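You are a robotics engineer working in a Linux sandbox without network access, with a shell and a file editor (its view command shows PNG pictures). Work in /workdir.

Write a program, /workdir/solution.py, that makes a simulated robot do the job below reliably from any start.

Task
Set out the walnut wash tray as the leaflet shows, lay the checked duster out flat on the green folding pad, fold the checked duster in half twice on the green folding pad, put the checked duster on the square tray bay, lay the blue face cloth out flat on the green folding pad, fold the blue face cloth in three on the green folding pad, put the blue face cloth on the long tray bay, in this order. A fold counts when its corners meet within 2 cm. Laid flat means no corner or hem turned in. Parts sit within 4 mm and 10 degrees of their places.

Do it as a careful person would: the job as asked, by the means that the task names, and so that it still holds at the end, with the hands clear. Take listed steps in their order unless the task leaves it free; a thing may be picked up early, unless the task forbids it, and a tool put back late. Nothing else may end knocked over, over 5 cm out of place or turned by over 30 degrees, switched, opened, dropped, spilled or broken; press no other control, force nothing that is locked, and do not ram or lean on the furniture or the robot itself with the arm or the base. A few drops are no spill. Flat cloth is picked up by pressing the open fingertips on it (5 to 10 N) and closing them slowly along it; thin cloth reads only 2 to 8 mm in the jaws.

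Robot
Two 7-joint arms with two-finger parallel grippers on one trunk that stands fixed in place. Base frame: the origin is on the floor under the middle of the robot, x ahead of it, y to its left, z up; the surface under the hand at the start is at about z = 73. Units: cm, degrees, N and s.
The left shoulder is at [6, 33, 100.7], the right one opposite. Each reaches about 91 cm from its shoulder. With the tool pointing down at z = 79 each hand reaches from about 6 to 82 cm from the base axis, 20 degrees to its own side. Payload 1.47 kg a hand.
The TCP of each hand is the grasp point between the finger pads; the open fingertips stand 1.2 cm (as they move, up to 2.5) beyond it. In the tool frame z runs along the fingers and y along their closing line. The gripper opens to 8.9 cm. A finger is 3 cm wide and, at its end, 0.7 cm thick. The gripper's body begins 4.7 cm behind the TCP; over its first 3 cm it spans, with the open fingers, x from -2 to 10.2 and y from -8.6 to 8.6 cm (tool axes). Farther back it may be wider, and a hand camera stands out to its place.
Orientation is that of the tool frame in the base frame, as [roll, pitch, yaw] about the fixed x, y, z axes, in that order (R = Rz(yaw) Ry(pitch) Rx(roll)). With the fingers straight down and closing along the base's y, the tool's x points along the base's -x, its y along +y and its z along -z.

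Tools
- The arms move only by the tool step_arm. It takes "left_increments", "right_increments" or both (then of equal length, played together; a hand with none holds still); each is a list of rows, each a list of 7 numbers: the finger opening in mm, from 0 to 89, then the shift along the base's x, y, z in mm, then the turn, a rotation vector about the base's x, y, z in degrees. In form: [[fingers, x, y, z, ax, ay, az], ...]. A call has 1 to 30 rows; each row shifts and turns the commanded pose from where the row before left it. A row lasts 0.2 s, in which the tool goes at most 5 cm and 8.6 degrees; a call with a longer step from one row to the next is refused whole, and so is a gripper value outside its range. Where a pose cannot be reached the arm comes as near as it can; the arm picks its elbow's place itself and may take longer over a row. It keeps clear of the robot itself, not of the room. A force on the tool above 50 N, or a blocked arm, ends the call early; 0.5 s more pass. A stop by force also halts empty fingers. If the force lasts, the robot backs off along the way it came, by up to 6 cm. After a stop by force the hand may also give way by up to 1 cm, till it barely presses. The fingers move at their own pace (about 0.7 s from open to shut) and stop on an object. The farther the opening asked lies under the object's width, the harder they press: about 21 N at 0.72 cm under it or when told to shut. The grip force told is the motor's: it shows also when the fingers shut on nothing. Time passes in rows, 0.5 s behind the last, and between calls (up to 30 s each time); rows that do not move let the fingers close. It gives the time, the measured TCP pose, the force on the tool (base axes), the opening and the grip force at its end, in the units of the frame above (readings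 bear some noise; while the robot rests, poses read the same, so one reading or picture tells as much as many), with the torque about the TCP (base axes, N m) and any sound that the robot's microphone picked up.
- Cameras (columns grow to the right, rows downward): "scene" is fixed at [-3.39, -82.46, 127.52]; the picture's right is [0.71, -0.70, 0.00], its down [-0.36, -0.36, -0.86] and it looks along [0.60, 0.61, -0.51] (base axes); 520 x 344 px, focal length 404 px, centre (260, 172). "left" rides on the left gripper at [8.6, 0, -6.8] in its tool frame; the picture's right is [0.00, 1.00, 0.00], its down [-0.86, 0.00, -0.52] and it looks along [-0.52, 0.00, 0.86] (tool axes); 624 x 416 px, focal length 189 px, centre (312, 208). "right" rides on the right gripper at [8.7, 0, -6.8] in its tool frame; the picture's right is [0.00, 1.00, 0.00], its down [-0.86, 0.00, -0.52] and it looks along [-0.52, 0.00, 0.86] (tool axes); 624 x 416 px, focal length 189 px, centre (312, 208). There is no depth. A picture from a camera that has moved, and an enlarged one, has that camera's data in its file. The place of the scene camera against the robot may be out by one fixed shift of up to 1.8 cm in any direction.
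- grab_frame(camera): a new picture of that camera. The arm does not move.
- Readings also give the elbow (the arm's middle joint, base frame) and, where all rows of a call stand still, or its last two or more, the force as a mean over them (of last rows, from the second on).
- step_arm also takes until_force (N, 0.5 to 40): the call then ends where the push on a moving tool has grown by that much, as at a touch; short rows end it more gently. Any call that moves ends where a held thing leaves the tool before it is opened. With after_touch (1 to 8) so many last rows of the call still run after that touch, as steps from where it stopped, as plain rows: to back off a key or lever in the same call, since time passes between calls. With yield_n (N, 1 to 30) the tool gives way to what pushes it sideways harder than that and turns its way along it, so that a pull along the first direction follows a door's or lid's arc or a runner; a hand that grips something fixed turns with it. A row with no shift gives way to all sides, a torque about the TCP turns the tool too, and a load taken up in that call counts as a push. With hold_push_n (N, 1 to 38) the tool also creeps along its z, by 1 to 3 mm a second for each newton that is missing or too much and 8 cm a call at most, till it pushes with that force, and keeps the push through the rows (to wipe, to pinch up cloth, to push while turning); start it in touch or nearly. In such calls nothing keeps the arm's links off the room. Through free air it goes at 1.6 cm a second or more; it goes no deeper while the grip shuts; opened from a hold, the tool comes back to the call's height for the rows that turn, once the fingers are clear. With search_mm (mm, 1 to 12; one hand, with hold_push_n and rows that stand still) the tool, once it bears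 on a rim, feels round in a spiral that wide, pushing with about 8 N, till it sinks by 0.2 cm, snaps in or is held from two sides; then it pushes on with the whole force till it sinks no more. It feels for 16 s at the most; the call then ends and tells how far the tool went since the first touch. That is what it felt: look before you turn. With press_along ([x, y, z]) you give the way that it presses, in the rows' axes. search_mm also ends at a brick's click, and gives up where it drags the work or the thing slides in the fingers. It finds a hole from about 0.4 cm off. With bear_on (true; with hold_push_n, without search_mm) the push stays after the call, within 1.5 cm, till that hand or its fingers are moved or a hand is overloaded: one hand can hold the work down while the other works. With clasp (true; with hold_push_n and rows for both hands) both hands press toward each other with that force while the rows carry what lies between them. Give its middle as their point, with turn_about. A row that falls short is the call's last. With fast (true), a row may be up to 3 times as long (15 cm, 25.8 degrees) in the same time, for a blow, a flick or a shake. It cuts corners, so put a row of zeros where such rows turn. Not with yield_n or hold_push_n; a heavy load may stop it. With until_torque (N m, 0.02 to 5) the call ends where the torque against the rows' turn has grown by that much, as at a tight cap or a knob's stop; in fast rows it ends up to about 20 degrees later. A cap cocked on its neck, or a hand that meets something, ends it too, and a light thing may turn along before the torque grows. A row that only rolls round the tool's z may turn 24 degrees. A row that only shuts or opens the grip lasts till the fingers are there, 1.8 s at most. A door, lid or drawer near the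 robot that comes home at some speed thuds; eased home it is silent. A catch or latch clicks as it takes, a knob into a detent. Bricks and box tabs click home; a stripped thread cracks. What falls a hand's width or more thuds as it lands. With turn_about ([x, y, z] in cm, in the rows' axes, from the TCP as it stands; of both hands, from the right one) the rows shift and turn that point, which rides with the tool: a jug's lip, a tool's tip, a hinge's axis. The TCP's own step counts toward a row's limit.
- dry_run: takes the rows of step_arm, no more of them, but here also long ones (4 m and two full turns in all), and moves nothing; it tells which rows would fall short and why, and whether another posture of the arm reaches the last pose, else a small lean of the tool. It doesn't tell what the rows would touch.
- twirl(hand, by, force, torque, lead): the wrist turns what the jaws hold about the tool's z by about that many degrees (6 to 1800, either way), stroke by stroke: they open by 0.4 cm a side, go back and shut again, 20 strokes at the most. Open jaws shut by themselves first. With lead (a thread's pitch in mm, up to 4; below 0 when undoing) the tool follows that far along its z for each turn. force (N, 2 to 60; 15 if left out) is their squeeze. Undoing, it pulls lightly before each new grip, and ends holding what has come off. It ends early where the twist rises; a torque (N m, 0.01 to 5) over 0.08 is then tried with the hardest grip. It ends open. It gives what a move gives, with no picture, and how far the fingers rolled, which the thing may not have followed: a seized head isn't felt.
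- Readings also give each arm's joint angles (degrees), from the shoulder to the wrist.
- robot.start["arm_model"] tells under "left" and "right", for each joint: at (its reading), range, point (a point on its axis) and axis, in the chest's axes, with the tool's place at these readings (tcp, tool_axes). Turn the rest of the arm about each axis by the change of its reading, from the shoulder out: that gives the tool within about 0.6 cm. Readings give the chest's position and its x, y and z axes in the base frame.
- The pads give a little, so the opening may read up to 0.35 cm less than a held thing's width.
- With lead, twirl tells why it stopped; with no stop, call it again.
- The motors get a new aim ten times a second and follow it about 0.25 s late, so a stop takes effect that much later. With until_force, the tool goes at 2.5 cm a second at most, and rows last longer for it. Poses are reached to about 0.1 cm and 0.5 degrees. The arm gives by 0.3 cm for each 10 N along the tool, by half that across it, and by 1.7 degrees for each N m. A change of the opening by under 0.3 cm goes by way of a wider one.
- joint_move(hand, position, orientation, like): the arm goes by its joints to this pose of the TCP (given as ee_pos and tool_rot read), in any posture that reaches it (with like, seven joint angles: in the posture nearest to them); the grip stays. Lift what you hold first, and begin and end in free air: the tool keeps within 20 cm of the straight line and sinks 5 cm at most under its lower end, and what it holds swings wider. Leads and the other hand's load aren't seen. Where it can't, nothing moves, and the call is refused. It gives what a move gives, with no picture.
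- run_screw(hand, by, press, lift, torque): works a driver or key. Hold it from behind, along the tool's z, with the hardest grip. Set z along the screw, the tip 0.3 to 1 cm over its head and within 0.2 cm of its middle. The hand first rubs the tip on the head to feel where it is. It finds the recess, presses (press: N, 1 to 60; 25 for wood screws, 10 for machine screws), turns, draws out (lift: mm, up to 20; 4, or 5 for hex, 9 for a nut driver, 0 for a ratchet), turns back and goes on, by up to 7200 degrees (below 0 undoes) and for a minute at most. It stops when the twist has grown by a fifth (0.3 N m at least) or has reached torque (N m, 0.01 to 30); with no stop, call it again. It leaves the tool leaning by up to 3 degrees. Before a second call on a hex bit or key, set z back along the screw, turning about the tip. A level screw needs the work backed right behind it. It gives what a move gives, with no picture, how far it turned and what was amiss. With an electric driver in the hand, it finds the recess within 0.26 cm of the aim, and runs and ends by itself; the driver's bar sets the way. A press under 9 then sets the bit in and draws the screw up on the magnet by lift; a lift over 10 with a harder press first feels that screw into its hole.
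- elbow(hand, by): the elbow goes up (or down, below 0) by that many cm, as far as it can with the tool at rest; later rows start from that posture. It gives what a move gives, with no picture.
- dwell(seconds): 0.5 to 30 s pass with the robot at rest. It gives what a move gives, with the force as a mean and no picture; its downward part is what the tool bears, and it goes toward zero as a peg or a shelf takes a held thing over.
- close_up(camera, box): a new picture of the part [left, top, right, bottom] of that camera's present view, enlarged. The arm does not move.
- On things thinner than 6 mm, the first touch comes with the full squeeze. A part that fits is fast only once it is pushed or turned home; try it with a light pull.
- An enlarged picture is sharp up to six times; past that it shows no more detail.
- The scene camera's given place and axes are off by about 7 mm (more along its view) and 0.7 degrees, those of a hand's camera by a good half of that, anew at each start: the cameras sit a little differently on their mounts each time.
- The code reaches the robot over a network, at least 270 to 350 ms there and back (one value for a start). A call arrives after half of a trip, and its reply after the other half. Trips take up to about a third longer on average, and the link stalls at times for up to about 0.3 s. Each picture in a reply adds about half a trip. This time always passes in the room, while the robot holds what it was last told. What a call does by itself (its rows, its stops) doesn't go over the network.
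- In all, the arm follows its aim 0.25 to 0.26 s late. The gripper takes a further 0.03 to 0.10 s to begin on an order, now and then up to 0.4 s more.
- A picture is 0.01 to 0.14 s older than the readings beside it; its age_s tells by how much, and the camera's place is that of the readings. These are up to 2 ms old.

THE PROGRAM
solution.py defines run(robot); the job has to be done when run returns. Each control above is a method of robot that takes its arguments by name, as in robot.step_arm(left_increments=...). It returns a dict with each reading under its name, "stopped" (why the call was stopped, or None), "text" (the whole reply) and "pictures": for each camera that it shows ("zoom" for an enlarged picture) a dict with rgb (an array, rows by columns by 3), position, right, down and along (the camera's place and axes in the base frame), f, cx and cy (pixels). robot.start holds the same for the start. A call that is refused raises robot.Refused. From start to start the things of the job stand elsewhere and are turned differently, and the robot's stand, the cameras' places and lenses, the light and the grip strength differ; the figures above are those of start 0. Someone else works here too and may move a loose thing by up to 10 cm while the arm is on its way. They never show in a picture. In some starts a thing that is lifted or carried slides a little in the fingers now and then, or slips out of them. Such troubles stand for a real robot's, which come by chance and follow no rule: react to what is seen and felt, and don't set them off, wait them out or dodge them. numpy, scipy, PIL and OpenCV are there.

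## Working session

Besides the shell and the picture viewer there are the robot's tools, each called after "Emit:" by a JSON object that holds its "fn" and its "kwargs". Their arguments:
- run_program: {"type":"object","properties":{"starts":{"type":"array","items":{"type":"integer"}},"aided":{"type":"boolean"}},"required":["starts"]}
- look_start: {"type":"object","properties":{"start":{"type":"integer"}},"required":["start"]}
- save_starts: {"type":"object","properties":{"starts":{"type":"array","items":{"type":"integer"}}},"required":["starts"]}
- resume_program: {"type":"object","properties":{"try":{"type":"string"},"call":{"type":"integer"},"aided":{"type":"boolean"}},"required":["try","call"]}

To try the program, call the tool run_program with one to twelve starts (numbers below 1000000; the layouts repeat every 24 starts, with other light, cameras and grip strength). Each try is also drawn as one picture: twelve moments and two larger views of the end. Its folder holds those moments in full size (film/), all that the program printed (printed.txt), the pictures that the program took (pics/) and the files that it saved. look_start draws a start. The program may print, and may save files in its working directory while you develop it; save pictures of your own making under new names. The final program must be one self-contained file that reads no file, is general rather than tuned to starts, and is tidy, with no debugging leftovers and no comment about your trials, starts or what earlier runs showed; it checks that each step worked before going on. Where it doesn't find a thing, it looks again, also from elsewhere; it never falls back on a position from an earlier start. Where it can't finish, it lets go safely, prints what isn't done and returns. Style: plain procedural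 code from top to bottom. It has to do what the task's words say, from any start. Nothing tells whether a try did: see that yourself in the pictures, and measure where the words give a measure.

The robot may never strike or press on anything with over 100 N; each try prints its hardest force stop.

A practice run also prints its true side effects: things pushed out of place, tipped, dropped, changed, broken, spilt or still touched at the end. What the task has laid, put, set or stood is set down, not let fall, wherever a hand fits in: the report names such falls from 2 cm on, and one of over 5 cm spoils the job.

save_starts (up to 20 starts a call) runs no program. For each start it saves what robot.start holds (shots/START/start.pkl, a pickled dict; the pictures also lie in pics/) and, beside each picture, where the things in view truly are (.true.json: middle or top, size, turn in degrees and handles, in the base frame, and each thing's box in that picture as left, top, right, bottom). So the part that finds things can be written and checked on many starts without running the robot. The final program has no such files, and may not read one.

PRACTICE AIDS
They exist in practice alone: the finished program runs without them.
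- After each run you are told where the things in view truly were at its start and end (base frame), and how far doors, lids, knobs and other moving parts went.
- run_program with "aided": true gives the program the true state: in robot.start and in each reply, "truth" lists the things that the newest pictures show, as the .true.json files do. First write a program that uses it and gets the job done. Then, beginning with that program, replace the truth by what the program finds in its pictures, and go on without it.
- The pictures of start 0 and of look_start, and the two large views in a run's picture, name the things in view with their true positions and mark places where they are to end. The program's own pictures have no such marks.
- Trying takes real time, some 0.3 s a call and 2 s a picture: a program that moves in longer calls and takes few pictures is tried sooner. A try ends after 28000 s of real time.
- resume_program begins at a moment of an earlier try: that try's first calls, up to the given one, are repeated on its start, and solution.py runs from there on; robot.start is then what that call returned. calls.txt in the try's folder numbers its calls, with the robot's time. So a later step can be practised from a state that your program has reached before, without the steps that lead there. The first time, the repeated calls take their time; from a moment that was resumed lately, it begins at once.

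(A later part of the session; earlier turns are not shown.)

```bash
cd /workdir; sed -n 1,370p src/c_cloth.py
```

```text
# ---------------------------------------------------------------- seeing cloth

DUSTER, FACE_CLOTH = 'checked duster', 'blue face cloth'
CLOTH_SIZE = {DUSTER: 28.0, FACE_CLOTH: 26.0}
FLAT_SIDES = {DUSTER: (27.6, 27.8), FACE_CLOTH: (24.7, 25.7)}
CLOTH_Z = PAD_Z + 0.2
BITE = 3.2      # so much of a hem is taken between the jaws
LEAD = 1.5 * AHEAD
PATIENCE = 900  # s


def cloth_mask(pic, cloth, where=True):
    red, blue, green = hues(pic)
    if cloth == DUSTER:
        mask = (red > 0.12) & (blue > 0.02 - 0.25 * red) & (red > blue)
    else:
        mask = (blue > 0.1) & (red < -0.1) & (red > -0.4 - 2 * blue)
    mask &= (pic['rgb'].max(2) > 35) & where
    found = patches(cv2.morphologyEx(mask.astype(np.uint8), cv2.MORPH_CLOSE, np.ones((5, 5), np.uint8)), 150)
    return found[0] if found else None


def outline(pic, cloth, z=CLOTH_Z):
    """The cloth's outline on the table, anticlockwise with a point every millimetre, or None."""
    ground = on_plane(pic, all_pixels(pic), z) - state['pad'][:2]
    mask = cloth_mask(pic, cloth, (abs(ground[..., 0] - 3) < 28) & (abs(ground[..., 1]) < 60))
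    if mask is None:
        return None
    line = gaussian_filter1d(on_plane(pic, border(mask), z), 1.0, axis=0, mode='wrap')
    if cross(line, np.roll(line, -1, 0)).sum() < 0:
        line = line[::-1]
    line = np.vstack([line, line[:1]])
    run = np.r_[0, np.cumsum(np.linalg.norm(np.diff(line, axis=0), axis=1))]
    return np.stack([np.interp(np.arange(0, run[-1], 0.1), run, line[:, k]) for k in range(2)], 1)


def area(line):
    return cross(line, np.roll(line, -1, 0)).sum() / 2


def straight_line(points):
    """A point on the best line through the points, its direction, and their scatter about it."""
    middle = points.mean(0)
    _, spread, ways = np.linalg.svd(points - middle, full_matrices=False)
    return middle, ways[0], spread[1] / math.sqrt(len(points))


def corners(line):
    """The outline's convex corners, each with a 'flaw' that is small for a true corner of the cloth."""
    count, found = len(line), []
    before, after = line - np.roll(line, 15, 0), np.roll(line, -15, 0) - line
    turn = np.degrees(np.arctan2(cross(before, after), (before * after).sum(1)))
    for i in np.nonzero(turn > 40)[0]:
        if turn[i] < turn[(i + np.arange(-15, 16)) % count].max():
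            continue
        (m0, back, r0), (m1, on, r1) = [straight_line(line[(i + way * np.arange(5, 35)) % count]) for way in (-1, 1)]
        back, on = back * np.sign(back @ (m0 - line[i])), on * np.sign(on @ (m1 - line[i]))
        if abs(cross(back, on)) < 0.3:
            continue
        point = m0 + back * cross(m1 - m0, on) / cross(back, on)
        angle = math.degrees(math.acos(back @ on))
        flaw = abs(angle - 90) / 20 + max(r0, r1) / 0.12 + norm(point - line[i]) / 0.6
        found.append(dict(index=i, point=point, back=back, on=on, angle=angle, flaw=flaw))
    return found


def quadrangle(line):
    """The four corners, anticlockwise, in which the outline's straightened sides meet."""
    box = cv2.boxPoints(cv2.minAreaRect(line.astype(np.float32))).astype(float)
    if area(box) < 0:
        box = box[::-1]
    ends = [int(np.argmin(np.linalg.norm(line - corner, axis=1))) for corner in box]
    sides = []
    for first, last in zip(ends, np.roll(ends, -1)):
        count = (last - first) % len(line)
        if count < 20:
            return box
        sides.append(straight_line(line[(first + np.arange(count // 10, count - count // 10)) % len(line)]))
    points = []
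    for (m0, d0, _), (m1, d1, _) in zip(sides[-1:] + sides[:-1], sides):
        if abs(cross(d0, d1)) < 0.5:
            return box
        points.append(m0 + d0 * cross(m1 - m0, d1) / cross(d0, d1))
    return np.array(points)


def side_lengths(quad):
    return np.linalg.norm(np.roll(quad, -1, 0) - quad, axis=1)


def corner_gaps(line, quad):
    return np.array([np.linalg.norm(line - corner, axis=1).min() for corner in quad])


def hems(quad):
    """Each side's two ends and its outward normal."""
    return [(np.array([first, last]), -left_of(unit(last - first))) for first, last in zip(quad, np.roll(quad, -1, 0))]


def hem_facing(quad, way):
    return max(hems(quad), key=lambda hem: hem[1] @ way)


def depth_in(line, point):
    return cv2.pointPolygonTest(line.astype(np.float32), (float(point[0]), float(point[1])), True)


def time_used():
    """The share that has passed of the time that is spent on bettering one cloth."""
    return (state['reading']['clock'] - state['begun']) / PATIENCE


def work_place():
    return np.array([max(state['pad'][0], 42), state['pad'][1]])


def look_at(cloth, point, z=CLOTH_Z, half=21):
    """Both hands draw back, and the cloth's outline is taken from over the point."""
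    hand = 'left' if point[1] > state['pad'][1] - 15 else 'right'
    view = viewpoint(at(point - 2 * AHEAD, PAD_Z), 15 + 1.1 * half, 180)
    move({hand: goal(at(place(hand), view[0][2])), OTHER[hand]: park(OTHER[hand])}, {hand: view})
    for h in HANDS:
        tidy_posture(h, 80)
    line = outline(close_up(hand, at(point, PAD_Z), half), cloth, z)
    if line is not None:  # DEV
        q = quadrangle(line); p = state['pad'][:2]; log('LOOK area', round(area(line)), 'sides', side_lengths(q).round(1), 'gaps', corner_gaps(line, q).round(1), 'mid', (q.mean(0) - p).round(1), 'K', [(*(k['point'] - p).round().astype(int).tolist(), round(k['angle']), round(float(k['flaw']), 1)) for k in corners(line)])  # DEV
        t = state['truth'].get(cloth)  # DEV
        if t: log('TRUE', (np.array(t['corners']) - at(p, PAD_Z)).round(1), 'top', round(t['top_z'] - PAD_Z, 1))  # DEV
    return line


def find_cloth(cloth, shift=(0, 0)):
    """The cloth's outline from straight above. It is looked for first at the shift from the pad, then all over the table."""
    for shift in (shift, (2, 26), (16, 30), (0, 0), (-4, -32), (18, 0), (4, 48)):
        point = state['pad'][:2] + shift
        for _ in range(3):
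            line = look_at(cloth, point)
            if line is None or area(line) < 40:
                break
            if abs(line - point).max() < 19:
                return line
            point = (line.min(0) + line.max(0)) / 2
        else:
            return line
    raise Trouble('the %s was not found' % cloth)


# ---------------------------------------------------------------- handling cloth

def holds_cloth(*hands):
    return all(jaws(hand) > 0.07 for hand in hands)


def tips(hand, point, height, yaw, lean=(0, 0), slant=0):
    """A goal with the fingertips so high over the point. The hand slants across its closing line as asked, or as its reach needs."""
    poses = []
    for extra in sorted(range(-56, 57, 2), key=lambda extra: abs(extra - slant)):
        attitude = np.r_[yaw, lean + extra * direction(yaw)]
        frame = tool_axes(attitude)
        poses.append((at(point, PAD_Z + height + 1.5 * abs(frame[2, 0])) - TIP * frame[:, 2], attitude))
        if stretch(hand, *poses[-1]) < LONGEST:
            break
    tcp, attitude = min(poses, key=lambda pose: stretch(hand, *pose))
    return goal(tcp, yaw, attitude[1:])


def with_grip(goals, grip):
    return {hand: (*rest, grip) for hand, (*rest, _) in goals.items()}


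def shifted(shift, hands=HANDS):
    return {hand: goal(aim(hand) + shift) for hand in hands}


def approach(pose, opening):
    """Brings the fingertips just over the cloth. pose(height) gives the hands' goals. If two hands must turn far, the left goes first."""
    high = with_grip(pose(17), opening)
    for hand in HANDS:
        if hand not in high and state['grip'][hand] > 5 and norm(place(hand) - park(hand)[0]) > 5:
            move({hand: park(hand)})
    if len(high) > 1 and sum(abs(high[h][1] - OUTWARD[h]) for h in HANDS) > 60:
        move({**high, 'right': goal([high['right'][0][0], *place('right')[1:]], min(high['right'][1], 270))})
    else:
        move(high)
    for hand in high:
        tidy_posture(hand)
    move(high, pose(7), pose(0.7))


def scooping(goals, opening, outward, depth):
    """The goals for jaws that are open at an edge, whose outward normal is given for each hand: the inner finger stands
    at the goal, on cloth that is so deep, and the hand is tipped so that the outer finger scrapes the pad."""
    tilt = math.asin(min(10 * depth / max(opening, 1), 0.15))
    return {h: goal(point + at(outward[h] * (opening / 20 + TIP * math.sin(tilt)), TIP * (math.cos(tilt) - 1)),
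                    yaw, lean - math.degrees(tilt) * outward[h], opening) for h, (point, yaw, lean, _) in goals.items() if h in outward}


def pinch(pose, opening, outward=None, depth=0, push=7):
    """Presses the open fingertips on the cloth and closes them along it; a hand that catches nothing tries again.
    At an edge the inner finger stays put, while the outer one sweeps in."""
    hands = list(pose(0))
    for wider, push in ((0, push), (7, 9), (14, 9)):
        sweep = {h: outward[h] if outward and (depth or not wider) else np.zeros(2) for h in hands}
        approach(lambda height: scooping(pose(height), opening + wider, sweep, depth), opening + wider)
        gaps = np.linspace(opening + wider, 0, int((opening + wider) / 3.4) + 1)[1:]
        move({**shifted(0, hands), 'rows': 3}, *[scooping(pose(0.7), gap, sweep, depth) for gap in gaps], {'rows': 1}, hold_push_n=push)
        tell('pinched')  # DEV
        hands = [h for h in hands if not holds_cloth(h)]
        if not hands:
            return
        log('MISS', hands)  # DEV
        move(shifted(2 * UP, hands))
    raise Trouble('the cloth was not caught')


def splay_for(span):
    """How far each of two hands has to lean outward when their fingertips are so close."""
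    return 2.9 * (15 + 5 * any(flip % 360 for flip in state['flip'].values()) - span)


def abreast(middle, height, span, angle=90, lean=(0, 0), splay=0):
    """Goals for both hands side by side, the left hand at that angle from the right one; with no span, for the right alone."""
    way, splay = direction(angle), max(splay, splay_for(span)) if span else 0
    return {h: tips(h, middle + SIDE[h] * span / 2 * way, height, OUTWARD[h] + angle - 90 + state['flip'][h],
                    np.asarray(lean) - SIDE[h] * splay * way) for h in (HANDS if span else ['right'])}


def stand_abreast(ends, prefer=90, flip=360):
    """The middle, span and angle for a hand at each end. A wrist that is short of range is turned on by the flip."""
    middle, span, angle = np.mean(ends, 0), norm(ends[1] - ends[0]), nearest_turn(heading(ends[1] - ends[0]), prefer, 180)
    state['flip'] = {}
    for h in HANDS:
        point, yaw = middle + SIDE[h] * span / 2 * direction(angle), OUTWARD[h] + angle - 90
        state['flip'][h] = next((-SIDE[h] * by for by in (0, flip) if in_range(h, point, yaw - SIDE[h] * by)), -SIDE[h] * 180)
    return middle, span, angle


def draw_down(pose, end, ahead, hang, drag=3):
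    """Legs that lay hanging cloth down by drawing it along. pose(place, height) gives the hands' goals."""
    return [pose(end - (hang + drag + 2) * ahead, hang + 4), {**pose(end - (hang + drag) * ahead, hang + 0.5), 'step': 2.5},
            {**pose(end - 2 * ahead, 2.5), 'step': 3}]


def let_go(hands, ahead, opening=45):
    """Opens the jaws while the hands go on a little, so that the rear fingers leave the cloth in place, and lifts them."""
    move({**with_grip(shifted(at(ahead * opening / 25, 0), hands), opening), 'rows': 5, 'ease': True},
         shifted(at(ahead * opening / 25, 9), hands))


def shake(hands):
    move(*[shifted(at(shift * AHEAD, 0), hands) for shift in (2.2, -2.2, 2.2, -2.2, 0)], {'rows': 5})


def shake_out(hand):
    """Jerks the hand up and down and to and fro, to loosen a tangle."""
    jerks = [(0, -100), (0, 100)] * 2 + [(60, 0), (-120, 0), (120, 0), (-120, 0), (60, 0)] + [(0, 0)] * 8
    keep(state['robot'].step_arm(fast=True, **{hand + '_increments': [[0, x, 0, z, 0, 0, 0] for x, z in jerks]}))


def draw_taut():
    """The hands go apart until the hem between them is straight. Returns the span at which to hold it."""
    if not holds_cloth(*HANDS):
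        raise Trouble('a corner slipped')
    move({**{h: goal(place(h) + [0, 4 * SIDE[h], 0]) for h in HANDS}, 'rows': 13}, until_force=2.5)
    tell('taut')  # DEV
    return norm(place('left') - place('right')) - 0.6


def move_anyhow(*legs):
    try:
        move(*legs)
    except Trouble:
        pass


def lift_clear(hands):
    move_anyhow({**{h: goal(grip=89 if place(h)[2] > 82 else 35) for h in hands}, 'rows': 4})
    move_anyhow({h: goal(at(place(h), max(place(h)[2], 90))) for h in hands})
    for hand in hands:
        move_anyhow({hand: park(hand)})
        tidy_posture(hand)


def put_down_anyhow():
    """After a mishap: lowers whatever cloth is held, onto the pad if it hangs high, lets go and lifts the hands clear."""
    holders = [h for h in HANDS if state['grip'][h] < 5 and holds_cloth(h)]
    if any(place(h)[2] > 86 for h in holders):
        if len(holders) == 1:
            lift_clear([OTHER[holders[0]]])
        middle, span = work_place(), 20 * (len(holders) - 1)
        move_anyhow({h: goal(at(place(h), max(place(h)[2], 104))) for h in holders},
                    *[{h: tips(h, middle + [x, SIDE[h] * span / 2], height, OUTWARD[h]) for h in holders} for x, height in ((-10, 28), (8, 2))])
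    if holders:
        move_anyhow({h: goal(at(place(h), min(place(h)[2], 78.5))) for h in holders})
    lift_clear(HANDS)


# ---------------------------------------------------------------- laying cloth out flat

def hanging_place():
    return np.array([min(state['pad'][0] - 3, 42), state['pad'][1], 122.0])


def inward(hand, lean):
    return 0, -SIDE[hand] * lean


def against_tray(line):
    return line[:, 1].min() < state['tray'][1] + TRAY_HALF + 1.7


def spot_clear_of_walls(line):
    """Where a cloth in or against the tray can be pinched without catching a wall or meeting a part."""
    spots = [placed(state['tray'], (x, y)) for y in range(-10, 34) for x in range(-12, -3 if y < 24 else 16)
             if min(abs(y - wall) for wall in (SQUARE_BAY[2], TRAY_HALF)) > 4.5]
    return max(spots, key=lambda spot: depth_in(line, spot))


def pick_up_heap(line):
    """A hand takes the heap, if it can near its outermost lobe, and holds it up over the pad. Returns that hand."""
    pad, hand = state['pad'][:2], 'left' if line[:, 1].mean() > state['pad'][1] - 15 else 'right'
    reach = np.linalg.norm(line - line.mean(0), axis=1) - 100 * (line[:, 0] < max(pad[0] - PAD_HALF, 27))
    lobe = line[np.argmax(reach)]
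    way = unit(line[np.linalg.norm(line - lobe, axis=1) < 6].mean(0) - lobe)
    spot, opening = lobe + 4 * way, 60
    yaw = yaw_to_close_along(hand, spot, left_of(way), 180 + 45 * SIDE[hand])
    if spot[1] < state['tray'][1] + TRAY_HALF + 8:
        spot, opening, yaw = spot_clear_of_walls(line), 45, 180
    pinch(lambda height: {hand: tips(hand, spot, height, yaw)}, opening)
    move({hand: goal(at(spot, 104 if hand == 'left' else 114))}, {hand: goal(hanging_place(), OUTWARD[hand], inward(hand, 35))})
    shake_out(hand)
    return hand


def lowest_pixel(pic, cloth, top):
    """The lowest point in the picture of the cloth that hangs from the top."""
    ray = rays(pic, all_pixels(pic))
    mask = cloth_mask(pic, cloth, abs(pic['position'][0] + ray[..., 0] * (top[1] - pic['position'][1]) / ray[..., 1] - top[0]) < 16)
    if mask is None:
        raise Trouble('the hanging cloth is not seen')
    slope = ray[mask, 2] / np.abs(ray[mask, 1])
    return all_pixels(pic)[mask][slope < slope.min() + 1.5 / pic['f']].mean(0)


def take_lowest_point(hand, cloth, deeper):
    """The hand takes the lowest point of the cloth that hangs from the other. Returns the hanging length."""
    side, top = SIDE[hand], place(OTHER[hand])
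    attitude = OUTWARD[hand], inward(hand, 70)
    move({hand: goal([top[0], top[1] + 22 * side, 98], *attitude, 89)})
    pic = picture(hand)
    ray = rays(pic, lowest_pixel(pic, cloth, top))
    height = max(pic['position'][2] + ray[2] * (top[1] - pic['position'][1]) / ray[1] + 5.5, 91)
    pics = []
    for shift in (-7, 7):
        move({hand: goal([top[0] + shift, top[1] + 15 * side, height])})
        pics.append(picture(hand))
    tip = triangulate(pics, [lowest_pixel(pic, cloth, top) for pic in pics])
    log('tip', tip, 'len', norm(tip - top))  # DEV
    if norm((tip - top)[:2]) > 16 or not 9 < top[2] - tip[2] < 42:
        raise Trouble('the lowest point of the cloth is not clear')
    fingers = axes(hand)[:, 2]
    spot = tip + (0.7 + 0.6 * deeper) * UP + (deeper - 0.5) * fingers
    move({hand: goal(spot - 8 * fingers, grip=80)}, {hand: goal(spot), 'step': 3}, {hand: goal(grip=0), 'rows': 5})
    tell('took')  # DEV
    return norm(tip - top)


def hand_over(hand):
```

```bash
cd /workdir; sed -n 370,740p src/c_cloth.py
```

```text
def hand_over(hand):
    """The hand that holds the low end goes up, while the other comes down and, unless that end has slipped, lets go.
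    Returns the hand that is then free."""
    giver, start, top = OTHER[hand], place(hand), hanging_place()
    span, legs = 0.85 * norm(start - place(giver)), []
    for part, angle in ((0.5, 55), (1, 110)):
        point = start + (top - start) * part
        apart = span * np.array([0, SIDE[giver] * math.sin(math.radians(angle)), math.cos(math.radians(angle))])
        legs.append({hand: goal(point, lean=inward(hand, 70 - 35 * part)), 'step': 4,
                     giver: goal(point + apart, lean=inward(giver, 35))})
    move(*legs)
    free = giver if holds_cloth(hand) else hand
    move({free: goal(grip=70), 'rows': 3}, {free: goal(top + [0, 26 * SIDE[free], -5]), OTHER[free]: goal(top)})
    shake_out(OTHER[free])
    return free


def take_opposite_corners(cloth, holder):
    """The hands take the lowest point in turn, until the cloth hangs at the length of its diagonal."""
    hand, taken, missed = OTHER[holder], 0, 0
    while missed < 3:
        if not holds_cloth(OTHER[hand]):
            raise Trouble('the cloth is not in the jaws')
        length = take_lowest_point(hand, cloth, 1.5 * missed)
        if not holds_cloth(hand):
            missed += 1
            move({hand: goal(grip=89), 'rows': 3}, {hand: goal(place(hand) + [0, 9 * SIDE[hand], 2])})
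            continue
        taken, missed = taken + 1, 0
        if (taken > 1 and length > 1.05 * CLOTH_SIZE[cloth]) or taken == 4:
            return
        hand = hand_over(hand)
    raise Trouble('no corner was caught')


def take_apex(cloth, span):
    """Lays the cloth as a triangle from its diagonal, and the right hand goes over to the apex. Returns the taut span."""
    pad, size = state['pad'][:2], CLOTH_SIZE[cloth]
    end = np.array([max(pad[0] - 12, 33), pad[1]])
    move(*draw_down(lambda xy, height: abreast(xy, height, span, splay=20), end, -AHEAD, 0.6 * size, 4),
         {**abreast(end, 0.5, span, splay=20), 'step': 2})
    move({'right': goal(grip=40), 'rows': 3}, {'right': goal(place('right') + [0, -3, 8])})
    for inset, opening in ((2.0, 45), (2.8, 55), (3.5, 60)):
        move({'right': viewpoint(at(pad + [1, -6], PAD_Z), 32, OUTWARD['right'], 15)})
        line = outline(close_up('right', at(pad + [1, 0], PAD_Z), 20), cloth)
        found = [] if line is None else corners(line)
        log('apex', [(*(k['point'] - pad).round().astype(int).tolist(), round(k['angle']), round(float(k['flaw']), 1), round(norm(k['point'] - place('left')[:2]))) for k in found])  # DEV
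        found = [k for k in found if norm(k['point'] - place('left')[:2]) > 0.6 * size]
        if not found or not holds_cloth('left'):
            raise Trouble('no corner shows')
        apex = max(found, key=lambda k: k['point'][0] - 2 * k['flaw'])
        spot = line[apex['index']] + inset * (apex['on'] + apex['back'])
        yaw = yaw_to_close_along('right', spot, apex['back'], 90)
        pinch(lambda height: {'right': tips('right', spot, height, yaw)}, opening)
        move(shifted(at(unit(place('left')[:2] - spot), 3), ['right']))
        if jaws('right') > 0.12:
            break
        let_go(['right'], 0 * AHEAD)
    else:
        raise Trouble('the corner was not caught')
    span = norm(place('left') - place('right'))
    move(shifted(10 * UP), abreast(hanging_place()[:2], size + 6, span))
    return draw_taut()


def lay_from_hem(cloth, span, ahead):
    """Lays out the cloth that hangs from two neighbouring corners."""
    hang = CLOTH_SIZE[cloth] - BITE
    end = np.maximum(work_place() + ahead * (hang - CLOTH_SIZE[cloth] / 2 + 3), [29, -np.inf])
    move(abreast(hanging_place()[:2], hang + 7, span))
    shake(HANDS)
    if not holds_cloth(*HANDS):
        raise Trouble('a corner slipped')
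    move(*draw_down(lambda xy, height: abreast(xy, height, span), end, ahead, hang), {**abreast(end, 0.5, span), 'step': 1})
    let_go(HANDS, ahead)
    return ahead


def lay_from_heap(cloth, line):
    """Finds two neighbouring corners of the heap and lays the cloth out from them. Returns the direction of laying."""
    state['flip'] = {hand: 0 for hand in HANDS}
    take_opposite_corners(cloth, pick_up_heap(line))
    low = min(HANDS, key=lambda h: place(h)[2])
    span, middle = norm(place('left') - place('right')), at(state['pad'][:2] + [4, 0], 105)
    apart = span * np.array([0, 0.33 * SIDE[low], -0.3])
    move({low: goal(middle + apart, lean=inward(low, 50)), OTHER[low]: goal(middle - apart, lean=inward(OTHER[low], 30))})
    span = take_apex(cloth, span - 2)
    if span > 1.05 * CLOTH_SIZE[cloth]:
        span = take_apex(cloth, span)
    return lay_from_hem(cloth, span, AHEAD)


def best_hem(cloth, line):
    """The ends and the outward normal of the straight edge that looks most like a whole hem, or None.
    Hems at the sides, which are awkward for two hands, count for less."""
    size, best = CLOTH_SIZE[cloth], None
    for first, last in itertools.permutations(corners(line), 2):
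        ends = np.array([first['point'], last['point']])
        length, way = norm(ends[1] - ends[0]), unit(ends[1] - ends[0])
        between = np.roll(line, -first['index'], 0)[:(last['index'] - first['index']) % len(line)]
        bow = np.abs(cross(between - ends[0], way)).max()
        flaw = min(first['flaw'], 4) + min(last['flaw'], 4) + bow + 0.6 * abs(length - size) + 1.5 * abs(way @ AHEAD)
        if 0.65 * size < length < 1.08 * size and bow < 2.5 and min(first['flaw'], last['flaw']) < 3 and (best is None or flaw < best[0]):
            best = flaw, ends, -left_of(way)
    log('hem', best and (round(float(best[0]), 1), (best[1] - state['pad'][:2]).round().tolist()))  # DEV
    return best and best[1:]


def lay_again(cloth, line, ends, normal, face):
    """Takes the cloth up by the ends of a hem and lays it out again, with face -1 the other way up. Returns the direction of laying."""
    way = unit(ends[1] - ends[0])
    spots = [next((end + sign * way * inset for inset in np.arange(1.8, 6, 0.3)
                   if depth_in(line, end + sign * way * inset - 3.6 * normal) > 1.2), end + sign * way * 6) - BITE * normal
             for end, sign in zip(ends, (1, -1))]
    middle, span, angle = stand_abreast(spots, 90 - 20 * np.sign(np.mean(ends, 0)[1]), 180)
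    pinch(lambda height: abreast(middle, height, span, angle), 45, dict.fromkeys(HANDS, normal))
    move(abreast(middle - 2 * normal, 4, span, angle))
    if not holds_cloth(*HANDS):
        raise Trouble('the hem was not caught')
    move(*[abreast(hanging_place()[:2], CLOTH_SIZE[cloth] + 2, span, turned) for turned in np.linspace(angle, 90, 4)])
    log('span', span)  # DEV
    return lay_from_hem(cloth, draw_taut(), face * AHEAD * np.sign(direction(angle - 90) @ normal))


def draw_smooth(cloth, line, way):
    """Presses the fingertips on the ends of the hem that faces that way and draws the cloth along, which smooths what trails."""
    spots, normal = hem_facing(quadrangle(line), way)
    spots = [next((spot - back * normal for back in np.arange(0, 4, 0.1) if depth_in(line, spot - back * normal) > 1.9), spot)
             for spot in drawn_in(spots, 2.4)]
    middle, span, angle = stand_abreast(spots)
    end = state['pad'][:2] + way * np.clip((middle - state['pad'][:2]) @ way + 3, CLOTH_SIZE[cloth] / 2 - 0.6, PAD_HALF - 2.9)
    lean = -AHEAD * np.clip(2.5 * (36 - end[0]), 0, 22)
    approach(lambda height: abreast(middle, height, span, angle, lean), 0)
    move({**shifted(0), 'rows': 3}, {**abreast(end, 0.7, span + 0.6, 90, lean), 'step': 0.6}, hold_push_n=5)
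    move(shifted(8 * UP))


def turn_out(line):
    """Opens a dog-ear: the shut fingertips press on the cloth behind it, and one stays while the other wipes outward."""
    quad = quadrangle(line)
    gaps = corner_gaps(line, quad)
    corner, inset = quad[gaps.argmax()], min(2 * gaps.max() + 2, 8)
    outward = unit(corner - quad.mean(0))
    spot, hand = corner - inset * outward, 'left' if corner[1] > state['pad'][1] else 'right'
    yaw = yaw_to_close_along(hand, spot, outward, 180 + 20 * SIDE[hand])
    approach(lambda height: {hand: tips(hand, spot, height, yaw, 2 * outward)}, 0)
    peek([hand])  # DEV
    move({**shifted(0, [hand]), 'rows': 4},
         *[with_grip({hand: tips(hand, spot + gap / 20 * outward, 0.7, yaw, 2 * outward)}, gap) for gap in np.linspace(0, 10 * inset - 5, 14)[1:]],
         {'rows': 2}, hold_push_n=6)
    tell('wiped'); peek([hand])  # DEV
    move(shifted(8 * UP, [hand]))


def fits(line, length, width, slack):
    """Whether the outline is a rectangle of that size, with whole corners."""
    quad = quadrangle(line)
    sides = side_lengths(quad)
    misfit = min(abs(np.roll(sides, k) - [length, width, length, width]).max() for k in (0, 1))
    return misfit < slack and corner_gaps(line, quad).max() < slack


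def lay_flat(cloth, line):
    """Works on the cloth until its outline is whole, on the pad. Returns the outline."""
    ahead, before, face, worth_drawing, wiped = AHEAD, 0, 1, [], False
    while time_used() < 1.5:
        covered, on_the_pad = area(line) / np.prod(FLAT_SIDES[cloth]), abs(line - state['pad'][:2]).max() < PAD_HALF + 0.5
        if fits(line, *FLAT_SIDES[cloth], 0.7 + 0.4 * time_used()) and covered > 0.97 - 0.01 * time_used() and on_the_pad:
            return line
        try:
            wiped = not wiped and covered > 0.95 and on_the_pad and 1 < corner_gaps(line, quadrangle(line)).max() < 3.6
            if wiped:
                log('WIPE')  # DEV
                turn_out(line)
            elif worth_drawing and covered > worth_drawing.pop(0) and not against_tray(line):
                ahead = -ahead
                log('SMOOTH', 'd')  # DEV
                draw_smooth(cloth, line, ahead)
            else:
                hem = covered > max(0.53, min(before + 0.03, 0.8)) and not against_tray(line) and best_hem(cloth, line)
                before, face, worth_drawing = covered if hem else 0, -face if hem else face, []
                log(('RELAY' if face > 0 else 'VRELAY') if hem else 'HEAP')  # DEV
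                ahead = lay_again(cloth, line, *hem, face) if hem else lay_from_heap(cloth, line)
                worth_drawing = [0.86, 0.95, 0.965]
        except Trouble as trouble:
            log('TROUBLE', trouble)  # DEV
            put_down_anyhow()
        line = find_cloth(cloth)
    raise Trouble('the %s would not lie flat' % cloth)


# ---------------------------------------------------------------- folding, and into the tray

def fold_line(line, ahead, share):
    """The ends of the line across the cloth that lies at this share of its length in that direction."""
    quad = quadrangle(line)
    rear, front = hem_facing(quad, -ahead)[0], hem_facing(quad, ahead)[0][::-1]
    return rear + (front - rear) * share


def drawn_in(ends, by):
    way = unit(ends[1] - ends[0])
    return ends + [by * way, -by * way]


def lift_by_line(spots, hang, prefer):
    """Both hands pinch the cloth at the spots and lift it. Returns their middle, span and angle."""
    middle, span, angle = stand_abreast(spots, prefer, 180)
    pinch(lambda height: abreast(middle, height, span, angle), 48, push=8.5)
    move({**abreast(middle, hang, span, angle), 'step': 2})
    if not holds_cloth(*HANDS):
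        raise Trouble('the fold was not caught')
    return middle, span, angle


def lay_crease(pose, end, ahead, level=1.05, tilt=40):
    """Tips the held crease forward onto the cloth's level and slides the fingers off it. pose(place, height, lean) gives the goals."""
    down = pose(end, level, -tilt * ahead)
    move({**down, 'step': 1})
    move({**with_grip(shifted(0, down), 22), 'rows': 4, 'ease': True}, {**shifted(at(3 * ahead, 3), down), 'step': 1.5},
         pose(end + 3 * ahead, 12))


def crosswise():
    """The hands' angle for a hem that runs away from the robot: the hand on the pad's side is the near one."""
    return 0 if state['pad'][1] < 0 else 180


def folding_way():
    """The face cloth is folded towards the robot's middle."""
    return LEFT if state['pad'][1] < 0 else -LEFT


def book(point, height, span, closed, last):
    """Goals for the hands as they close like a book, by that angle; point is the place of the first hand once they have.
    The last hand goes a little further ahead, as its half has to go round the outside of the second crease."""
    gap, turn = 3.5, math.radians(closed)
    bend = gap * math.pi / 2
    apart = (span - bend) * math.cos(turn) + bend * np.sinc(turn / math.pi)
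    lean = max(2.9 * (15 + closed / 45 - apart), 0)
    return {h: tips(h, point + (SIDE[last] * gap + SIDE[h] * apart) / 2 * LEFT + (h == last) * closed / 90 * LEAD, height,
                    OUTWARD[h] - SIDE[h] * closed, inward(h, lean)) for h in HANDS}


def fold_in_four(cloth, line):
    """The cloth is lifted by its middle line and laid down in half. The hands keep hold of that crease,
    close like a book to bring its two halves face to face, and lay these down one upon the other."""
    hang, pad = CLOTH_SIZE[cloth] / 2 - 2.2, state['pad']
    end = np.array([max(pad[0] + 2, 44), pad[1]])
    span = lift_by_line(drawn_in(fold_line(line, AHEAD, 0.5), 6.3), hang + 2, 90)[1]
    move(*draw_down(lambda point, height: abreast(point, height, span), end, AHEAD, hang, 2),
         {**abreast(end, 1, span), 'step': 1}, {'rows': 3}, {**abreast(end - 7 * AHEAD, hang, span), 'step': 2})
    last = 'left' if pad[1] > 0 else 'right'
    first, ahead = OTHER[last], -SIDE[last] * LEFT
    end = np.array([max(pad[0] - 4, 42), pad[1]]) + 3 * ahead
    opened, shut = end - 5 * AHEAD - 3 * ahead, end - (hang + 4) * ahead
    move({**book(opened, hang + 5, span, 0, last), 'step': 2},
         *[{**book(opened + (shut - opened) * closed / 90, hang + 5, span, closed, last), 'rows': 3} for closed in range(15, 91, 15)], {'rows': 4})
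    if not holds_cloth(*HANDS):
        raise Trouble('the crease slipped')
    move(*draw_down(lambda point, height: book(point, height, span, 90, last), end, ahead, hang, 2)[1:])
    move({first: book(end, 1.05, span, 90, last)[first], last: book(end, 2.2, span, 90, last)[last], 'step': 1})
    move({first: goal(grip=22), 'rows': 4, 'ease': True}, {**shifted(at(3 * ahead, 3), [first]), 'step': 1.5},
         shifted(at(4 * ahead, 14), [first]), {first: park(first)})
    move({last: tips(last, end + LEAD - 1.5 * ahead, 2.6, 180), 'step': 1})
    lay_crease(lambda point, height, lean=(0, 0): {last: tips(last, point, height, 180, lean)}, end + LEAD, ahead, 1.8)


def cloth_end(hand, cloth, start, ahead):
    """The last point of the cloth on the pad, going from the start in that direction."""
    pic = picture(hand)
    mask, points = cloth_mask(pic, cloth), np.array([at(start + way * ahead, CLOTH_Z) for way in np.arange(4, 18, 0.1)])
    covered = [] if mask is None else points[sample(pic, mask.astype(float), points) > 0.5]
    if not len(covered):
        raise Trouble('the far hem is not seen')
    return covered[-1, :2]


def fold_in_three(cloth, line):
    """The cloth is lifted a third of the way along, and that crease is laid on the far hem: three layers in one move."""
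    ahead = folding_way()
    middle, span, first_angle = lift_by_line(drawn_in(fold_line(line, ahead, 0.315), 1.8), CLOTH_SIZE[cloth] / 3 - 1.7, crosswise())
    way = direction(first_angle)
    ahead = left_of(way) * np.sign(left_of(way) @ ahead)
    far = {h: cloth_end(h, cloth, middle + SIDE[h] * (span / 2 - 2) * way, ahead) for h in HANDS}
    log('far hem', [round(float((far[h] - middle) @ ahead), 1) for h in HANDS])  # DEV
    end, angle = (far['left'] + far['right']) / 2 - 1.9 * ahead, nearest_turn(heading(far['left'] - far['right']), first_angle, 360)

    def pose(point, height, lean=(0, 0)):
        return abreast(point, height, span, angle, lean)

    move(*[{**pose(end - back * ahead, height, -lean * ahead), 'step': 1.5} for back, height, lean in ((4.9, 6.5, 0), (1.5, 4.8, 5), (0.2, 2.8, 20))])
    lay_crease(pose, end, ahead)
    move({h: goal(place(h) + [0, 12 * SIDE[h], 3]) for h in HANDS})


def bay_middle(bay):
    return placed(state['tray'], [(bay[0] + bay[1]) / 2, (bay[2] + bay[3]) / 2])


def draw_into_square_bay(cloth, line):
    """The right hand lifts the duster's second crease and leads it round a bend and over the tray's rim, the hems trailing."""
    ends, normal = hem_facing(quadrangle(line), -AHEAD)
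    first, ahead = ends.mean(0) - 2.5 * normal, direction(state['tray'][2] - 90)
    last = bay_middle(SQUARE_BAY) + 4.8 * ahead
    turns = np.linspace(heading(normal) % 360, state['tray'][2] + 270, 7)
    bend = np.array([9.3 * direction(turn) - 8.5 * left_of(direction(turn)) for turn in turns])
    bend += first - bend[0]
    bend += normal * max((bend[-1] - last) @ left_of(ahead), 0)

    def pose(point, height, lean=(0, 0), turn=turns[-1]):
        return {'right': tips('right', point, height, turn - 90, lean)}

    pinch(lambda height: pose(first, height, turn=turns[0]), 40, {'right': normal}, 0.5)
    move(*[{**pose(point, 4.5, turn=turn), 'step': 1.2} for point, turn in zip([first, *bend], [turns[0], *turns])])
    if not holds_cloth('right'):
        raise Trouble('the %s was not caught' % cloth)
    view(10)  # DEV
    move({**pose(last - 14 * ahead, 5.5), 'step': 1.5}, {**pose(last - 2 * ahead, 5.5), 'step': 1.5})
    lay_crease(pose, last, ahead, 1.5, 30)


def facing(middle, height, span, angle, lean, aside, slant):
    """Goals for the hands facing each other, the right hand at that angle from the left one, each set aside and leaning outward.
    The left one slants, to keep its wrist from under the right arm."""
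    way, yaw = direction(angle), nearest_turn(angle + 90, 135, 180)
    return {h: tips(h, middle - SIDE[h] * span / 2 * way + aside[h] * left_of(way), height, yaw, SIDE[h] * lean[h] * way,
                    -slant * (h == 'left')) for h in HANDS}


def sling_into_long_bay(cloth, line):
    """The hands take the strip by its two ends and carry it sagging between them.
    If the bay is far for the left hand, that takes its end further left and stops as near as it can. Returns by how much it stays short."""
    edges = {h: hem_facing(quadrangle(line), -SIDE[h] * AHEAD) for h in HANDS}
    spots = [ends.mean(0) - 4.2 * normal for ends, normal in edges.values()]
    middle, span, angle = np.mean(spots, 0), norm(spots[1] - spots[0]), heading(spots[1] - spots[0])
    sag, slack = 0.19 * span + 1.5, 0.88 * span
    for short in np.arange(0, 20, 0.3):
        shift, aside = min(short, 1.3), {'left': np.clip(short - 1.3, 0, 2.2), 'right': 0}
        swing = short - shift - aside['left']
        end, turn = bay_middle(LONG_BAY) + [-shift, shift + swing / 2], state['tray'][2] - math.degrees(swing / span)
        lean = {'left': 7 + 4 * shift + 2 * swing, 'right': 15}
        point, yaw, tilt, _ = facing(end, 1.2, span, turn, lean, aside, 32)['left']
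        if stretch('left', point, np.r_[yaw, tilt]) < LONGEST + 1.5:
            break
    log('short of the bay', short, tilt, aside['left'], swing)  # DEV
    pinch(lambda height: facing(middle, height, span, angle, dict.fromkeys(HANDS, 0), aside, 0), 57,
          {h: normal for h, (_, normal) in edges.items()}, 0.25, 9)

    def pose(part, height, apart):
        return facing(middle + part * (end - middle), height, apart, angle + part * (turn - angle),
                      {h: lean[h] + 2.5 * max(16 - apart, 0) for h in HANDS}, aside, 32 * part)

    move({**pose(0, sag, slack), 'step': 1.2}, {**pose(0, 10 + sag, slack), 'step': 2.5})
    view(11); tell('lifted')  # DEV
    if not holds_cloth(*HANDS):
        raise Trouble('the %s was not caught' % cloth)
    move(*[{**pose(part, 10 + sag, slack), 'step': 2.5} for part in (0.3, 0.6, 0.8, 1)])
    move({**pose(1, sag + 1, slack), 'step': 2}, {**pose(1, 0.6 * sag + 1, 0.35 * slack + 0.65 * span), 'step': 1}, {**pose(1, 1.2, span), 'step': 1})
    move({**with_grip(pose(1, 1.5, span + 2.4), 30), 'rows': 5, 'ease': True}, {**pose(1, 4.5, span + 4), 'step': 2})
    move({'right': goal(place('right') + [0, -10, 16])})
    move({'left': goal(place('left') + [2, 12, 8])}, {'left': goal(at(work_place() - 6 * LEFT, 98), lean=(0, 0))}, {'left': park('left')})
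    return swing
```

```bash
cd /workdir; sed -n 1,290p src/b_tray.py
```

```text
# ---------------------------------------------------------------- the tray and its parts

# rim: height of the outline that is seen from above; hold: height of the fingertips when it is set in;
# place: in the tray's frame, as the leaflet shows it; floor: the level it stands on there.
Part = namedtuple('Part', 'length width height rim hold place floor red blue')
DISH, SOAP = 'white soap dish', 'lilac guest soap'
PARTS = {
    DISH: Part(9.0, 5.6, 2.4, 2.2, 1.4, (11.97, 10.36), 73.6, (-0.04, 0.1), (-0.125, 0.02)),
    SOAP: Part(7.0, 4.0, 2.4, 1.9, 1.35, (11.97, 10.36), 74.8, (0.06, 0.24), (0.07, 0.3)),
    'teal tooth mug': Part(5.5, 5.5, 8.5, 8.5, 4.6, (12.04, 0.48), 73.6, (-4, -0.3), (-0.06, 0.2)),
    'pink lotion bottle': Part(3.0, 3.0, 7.2, 5.3, 2.6, (5.77, 0.05), 73.6, (0.14, 1.0), (-0.11, 0.1)),
    'orange shower gel bottle': Part(3.0, 3.0, 7.2, 5.3, 2.6, (5.77, 6.23), 73.6, (0.3, 0.9), (-4, -0.7)),
    'green shampoo bottle': Part(3.0, 3.0, 7.2, 5.3, 2.6, (5.77, 12.39), 73.6, (-1.2, -0.25), (-1.4, -0.33)),
}
TRAY_TOP = 74.8
TRAY_HALF = 15.8
RECESS_DEPTH = 1.2
SQUARE_BAY, LONG_BAY = (-14.9, 2.5, -2.4, 14.98), (-14.9, 14.9, -14.96, -3.18)
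RECESSES = (SQUARE_BAY, LONG_BAY, (9.12, 14.92, 5.78, 14.98), (9.12, 14.92, -2.38, 3.38),
            (4.22, 7.42, 10.84, 14.04), (4.22, 7.42, 4.68, 7.88), (4.22, 7.42, -1.5, 1.7))
LOOK_Z = 96.0
PECKS = [(0, 0), (0, 0)] + [((0.08 + k / 70) * math.cos(2.4 * k), (0.08 + k / 70) * math.sin(2.4 * k)) for k in range(12)]


def placed(pose, points):
    """Points given in the frame of a pose (x, y, turn), in the base frame."""
    ahead = direction(pose[2])
    return pose[:2] + np.asarray(points, float) @ np.array([ahead, left_of(ahead)])


def rectangle(near, far, right, left, spacing):
    """Points along the sides of a rectangle, and their outward normals."""
    ends, points, normals = np.array([[near, right], [far, right], [far, left], [near, left]]), [], []
    for first, last in zip(ends, np.roll(ends, -1, 0)):
        count = math.ceil(norm(last - first) / spacing)
        points += [first + (last - first) * (i + 0.5) / count for i in range(count)]
        normals += [-left_of(unit(last - first))] * count
    return np.array(points), np.array(normals)


def use(hand):
    """Sends the other hand out of the way."""
    other = OTHER[hand]
    if norm(place(other) - park(other)[0]) > 5:
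        move({other: goal(at(place(other), max(place(other)[2], 92)))}, {other: park(other)})


def look_down(hand, point, z=LOOK_Z, yaw=180):
    use(hand)
    move({hand: goal(at(place(hand), max(place(hand)[2], 87)))}, {hand: viewpoint(at(point, z), 0, yaw, 15)})
    return close_up(hand, at(point, TABLE_Z), 0.58 * (z - TABLE_Z))


def walnut(red, blue):
    return (red > 0.2) & (red < 0.7) & (blue < -0.24) & (blue > -0.8)


def fit_tray(pic, tray):
    """The tray's pose from the steps down into its recesses, starting from a pose that is nearly right."""
    points, normals = (np.concatenate(both) for both in zip(*(rectangle(*box, 0.5) for box in RECESSES)))
    red, blue, green = hues(pic, 0.5)
    for reach in (0.7, 0.35, 0.3):
        steps = np.arange(-reach, reach, 0.02)
        lines = placed(tray, points[:, None] + normals[:, None] * steps[:, None])
        lines = np.dstack([lines, np.full(lines.shape[:2], TRAY_TOP)])
        rise = gaussian_filter1d(sample(pic, green, lines), 2, axis=1, order=1)
        seen = walnut(sample(pic, red, lines), sample(pic, blue, lines)).mean(1) > 0.8
        seen &= np.nan_to_num(rise.max(1)) > 0.7
        if seen.sum() < 60:
            return None
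        edges = lines[seen, rise[seen].argmax(1), :2]
        result = least_squares(lambda pose: ((edges - placed(pose, points[seen]))
                                             * (placed(pose, normals[seen]) - pose[:2])).sum(1) / 0.03, tray, loss='cauchy')
        tray = result.x
    log('tray', tray, int(seen.sum()), float(np.median(abs(result.fun))))  # DEV
    return tray if np.median(abs(result.fun)) < 2 else None


def find_tray():
    for shift in ((0, -36), (0, -48), (-8, -28), (10, -36)):
        pic = look_down('right', state['pad'][:2] + shift, 110)
        for patch in patches(walnut(*hues(pic, 1.5)[:2]), 3000):
            middle, size, turn = cv2.minAreaRect(on_plane(pic, border(patch), TRAY_TOP).astype(np.float32))
            tray = fit_tray(pic, np.array([*middle, nearest_turn(turn, 0, 90)]))
            if tray is not None and max(abs(np.array(size) - 2 * TRAY_HALF)) < 3:
                tray = fit_tray(look_down('right', placed(tray, (9, 7))), tray)
            if tray is not None:
                state['tray'] = tray
                return
    raise Trouble('the tray was not found')


def white(red, blue, green):
    return (red > -0.04) & (red < 0.1) & (blue > -0.125) & (blue < 0.08) & (green > 110)


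def find_leaflet():
    """Notes the two ends of the line on which the leaflet stands."""
    pad = state['pad'][:2]
    for shift in ((18, -4), (10, -4), (18, -16)):
        look_down('right', pad + shift, 112)
        pic = picture('right')
        beyond = on_plane(pic, all_pixels(pic), TABLE_Z)[..., 0] > pad[0] + 22
        for patch in patches(white(*hues(pic)) & beyond, 1500)[:1]:
            line = on_plane(pic, border(patch), TABLE_Z)
            strips = np.round(line[:, 1])
            foot = np.array([[line[strips == y, 0].min(), y] for y in np.unique(strips)])
            foot = foot[abs(foot[:, 0] - np.percentile(foot[:, 0], 30)) < 2]
            slope = least_squares(lambda k: foot[:, 0] - k[0] * foot[:, 1] - k[1], [0, np.median(foot[:, 0])], loss='cauchy', f_scale=0.2)
            ends = foot[abs(slope.fun) < 0.5, 1][[0, -1]] + [-0.5, 0.5]
            log('leaflet', np.c_[np.polyval(slope.x, ends), ends] - pad)  # DEV
            if ends[1] - ends[0] > 30:
                state['leaflet'] = np.c_[np.polyval(slope.x, ends), ends]
                return
    raise Trouble('the leaflet was not found')


def level_under(name, point):
    """The level on which the part would stand there."""
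    if max(abs(point - state['tray'][:2])) < TRAY_HALF:
        return PARTS[name].floor
    return PAD_Z if max(abs(point - state['pad'][:2])) < PAD_HALF else TABLE_Z


def on_leaflet(point):
    right, left = state['leaflet']
    return cross(point - right, unit(left - right)) > 0 and right[1] + 4 < point[1] < left[1]


def part_mask(colours, name):
    part, (red, blue, green) = PARTS[name], colours
    mask = (red > part.red[0]) & (red < part.red[1]) & (blue > part.blue[0]) & (blue < part.blue[1])
    return cv2.medianBlur((mask & (green > (125 if name == DISH else 20))).astype(np.uint8), 3)


def spot(pic, colours, name, tolerance):
    """The pose (x, y, turn) of the standing part in the picture, and its outline's size; or None."""
    part, mask, nadir, best = PARTS[name], part_mask(colours, name), pic['position'][:2], None
    size, bottle = np.array([part.length, part.width]), 'bottle' in name
    for patch in patches(cv2.morphologyEx(mask, cv2.MORPH_CLOSE, np.ones((5, 5), np.uint8)), 40)[:12]:
        pixels = border(patch)
        if (pixels < 2).any() or (pixels > np.array(mask.shape[::-1]) - 2).any():
            continue
        level = level_under(name, on_plane(pic, pixels.mean(0), PAD_Z + part.rim))
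        line = on_plane(pic, pixels, level + part.rim)
        _, sides, turn = cv2.minAreaRect(line.astype(np.float32))
        turn = heading(line.mean(0) - nadir) if part.length == part.width else turn + 90 * (sides[1] > sides[0])
        frame, depth = np.array([direction(turn), left_of(direction(turn))]), pic['position'][2] - level
        low, high = ((line - nadir) @ frame.T).min(0), ((line - nadir) @ frame.T).max(0)
        if bottle:    # the cap hides the far side of the shoulder
            high[0] += 1.2 * np.clip((low[0] + high[0]) / 2 / (depth - part.rim) - 0.08, 0, 1)
        middle = np.where(low > 0, high - size / 2, np.where(high < 0, low + size / 2, (low + high) / 2))
        flank = np.maximum(abs(middle) - size / 2, 0) * part.rim / depth
        misfit = (np.maximum(size - (high - low), high - low - size - flank) / size).max()
        pose = np.r_[nadir + middle @ frame, turn]
        cap = np.array([at(pose[:2] + 0.4 * direction(angle), level + part.height) for angle in range(0, 360, 45)])
        if bottle:
            whole = white(*(sample(pic, image, cap) for image in colours)).mean() > 0.45
        else:
            whole = patch.sum() > 0.6 * cv2.contourArea(cv2.convexHull(pixels.astype(np.float32)))
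        if misfit < tolerance and whole and not on_leaflet(pose[:2]) and (best is None or misfit < best[0]):
            best = misfit, pose, high - low
    return best and best[1:]


def spot_lying(pic, name):
    """The middle of a bottle's body that lies on its side, and the direction of its cap; or None."""
    colours = hues(pic)
    mask = part_mask(colours, name) > 0
    points = on_plane(pic, all_pixels(pic), PAD_Z + 1.5)
    for patch in patches(mask, 25)[:12]:
        body = points[mask & (np.linalg.norm(points - points[patch].mean(0), axis=2) < 6)]
        middle, sides, turn = cv2.minAreaRect(body.astype(np.float32))
        way = direction(turn + 90 * (sides[1] > sides[0]))
        if not (4.6 < max(sides) < 6.8 and 2.2 < min(sides) < 3.8) or on_leaflet(np.array(middle)):
            continue
        ends = [[at(middle + sign * way * (max(sides) / 2 + beyond), PAD_Z + 2) for beyond in np.arange(0.3, 1.2, 0.1)]
                for sign in (1, -1)]
        first, second = white(*(sample(pic, image, ends) for image in colours)).mean(1)
        log('lying?', np.array(middle), np.array(sides), way, float(first), float(second), 'true', truth(name))  # DEV
        if abs(first - second) > 0.3:
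            return np.array(middle), way * np.sign(first - second)
    return None


def survey(hand, point, z=LOOK_Z):
    """Looks down from over the point and notes where things stand. Returns the picture and the parts in it."""
    pic, seen = look_down(hand, point, z), []
    colours = hues(pic)
    for name in state['loose']:
        found = spot(pic, colours, name, 0.3)
        if found:
            state['parts'][name] = found[0]
            seen.append(name)
    return pic, seen


def nearer_hand(point):
    return 'right' if on_pad(point) or point[1] < 0 else 'left'


def measure(name):
    """Measures the standing part from straight above where it was last seen. Returns a picture and its pose, or None."""
    for _ in range(3):
        point = state['parts'][name][:2]
        hand = nearer_hand(point)
        pic, seen = survey(hand, point)
        if name in seen and norm(state['parts'][name][:2] - point) > 1.2:
            continue
        near = close_up(hand, at(point, PAD_Z + PARTS[name].rim), PARTS[name].length / 2 + 3)
        found = spot(near, hues(near, 1.2), name, 0.14)
        if found:
            state['parts'][name] = found[0]
            log('part', name.split()[0], found[0], found[1], 'true', truth(name))  # DEV
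            return pic, found[0]
        break
    return None


def find_part(name):
    """If the part is not where it was, it is looked for all over the table. A bottle that has fallen over is stood up."""
    pad = state['pad'][:2]
    found = name in state['parts'] and measure(name)
    for shift in ((0, -10), (21, -23), (21, 13), (4, -36), (16, -46), (10, 32), (-8, 8)):
        if found:
            break
        pic, seen = survey(nearer_hand(pad + shift), pad + shift, 108)
        found = name in seen and measure(name)
        lying = not found and 'bottle' in name and spot_lying(pic, name)
        lying = lying and spot_lying(look_down(nearer_hand(lying[0]), lying[0]), name)
        if lying:
            stand_up(name, *lying)
            found = measure(name)
    if not found:
        raise Trouble('the %s was not found' % name)
    return found


def obstacles(*left_out):
    """Points on the leaflet, the tray's edge, the heaps of cloth and the parts."""
    points = [at(foot + [0.48 * rise, 0], TABLE_Z + rise) for rise in range(0, 28, 2) for foot in np.linspace(*state['leaflet'], 24)]
    if 'tray' not in left_out:
        points += [at(p, TRAY_TOP) for p in placed(state['tray'], rectangle(*[-TRAY_HALF, TRAY_HALF] * 2, 1)[0])]
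    for name, pose in state['parts'].items():
        part = PARTS[name]
        ring = [part.width / 2 * direction(angle) for angle in range(0, 360, 20)] if part.length == part.width \
            else rectangle(-part.length / 2, part.length / 2, -part.width / 2, part.width / 2, 0.7)[0]
        if name not in left_out:
            points += [at(p, level_under(name, pose[:2]) + z) for p in placed(pose, ring) for z in np.arange(part.height, 0, -1.5)]
    return np.vstack([points, *state['heaps']])


def finger_reach(opening):
    """How far the fingertips stand beyond the TCP at this opening (cm)."""
    return TIP - 1.3 * (opening / 8.9) ** 3.5


def clearance(point, attitude, opening, points):
    """The least distance of the points from fingers, knuckles, body and camera."""
    local = (points - point) @ tool_axes(attitude)
    local[:, 1] = abs(local[:, 1])
    half, tip = opening / 2, finger_reach(opening)
    boxes = np.array([[-1.5, 0, tip - 1.1, 1.5, half + 0.75, tip], [-1.5, 0, tip - 5, 1.5, half + 1.7, tip - 1.1],
                      [-1.5, 0, -9, 1.5, half + 3.4, tip - 5], [-0.8, 0, -9, 0.8, 5.3 + 0.8 * half, tip - 6.2],
                      [-3.3, 0, -20, 3.3, 5.3, -4.7], [6.8, 0, -11, 11, 2.5, -6.6], [-6, 0, -12.5, 0, 2, -8.3]])
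    outside = np.maximum(boxes[:, None, :3] - local, local - boxes[:, None, 3:])
    return (np.linalg.norm(outside.clip(0), axis=2) + outside.max(2).clip(max=0)).min()


def plan_fetch(name, pose):
    """The room, hand, TCP, attitude, width and opening of the grip with most room and least lean."""
    part, level, options = PARTS[name], level_under(name, pose[:2]), []
    points = obstacles(name, *(['tray', DISH] if level > PAD_Z else []))
    points = points[np.linalg.norm(points[:, :2] - pose[:2], axis=1) < 22]
    if part.length == part.width:
        grips, rolls = [(yaw, part.width) for yaw in range(-30, 390, 15)], [0]
    else:
        sides = (part.width, part.length)
        grips = [(pose[2] % 180 + 90 * k, sides[k % 2]) for k in range(-3, 5) if sides[k % 2] < 8]
        rolls = range(-12, 13, 4)
    for hand, (yaw, width), pitch, roll in itertools.product(HANDS, grips, range(-40, 41, 5), rolls):
        attitude = np.r_[yaw, pitch * direction(yaw) + roll * left_of(direction(yaw))]
        frame, opening = tool_axes(attitude), min(width + 1.8, 8.7)
        low = max(part.hold - 1.2, 0.35) if level <= PAD_Z else part.hold
        point = at(pose, level + low + 1.5 * abs(frame[2, 0]) + (opening / 2 + 0.3) * abs(frame[2, 1]) - finger_reach(width) * frame[2, 2])
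        point[:2] -= 1.2 * frame[:2, 2]
        if in_range(hand, point, yaw) and in_reach(hand, point + 3 * UP, attitude) and in_reach(hand, point, attitude):
            cost = 0.015 * abs(pitch) + 0.06 * abs(roll) + 0.001 * abs(yaw - 180) + 0.3 * (width > 6) + 0.15 * (hand != nearer_hand(pose[:2]))
```

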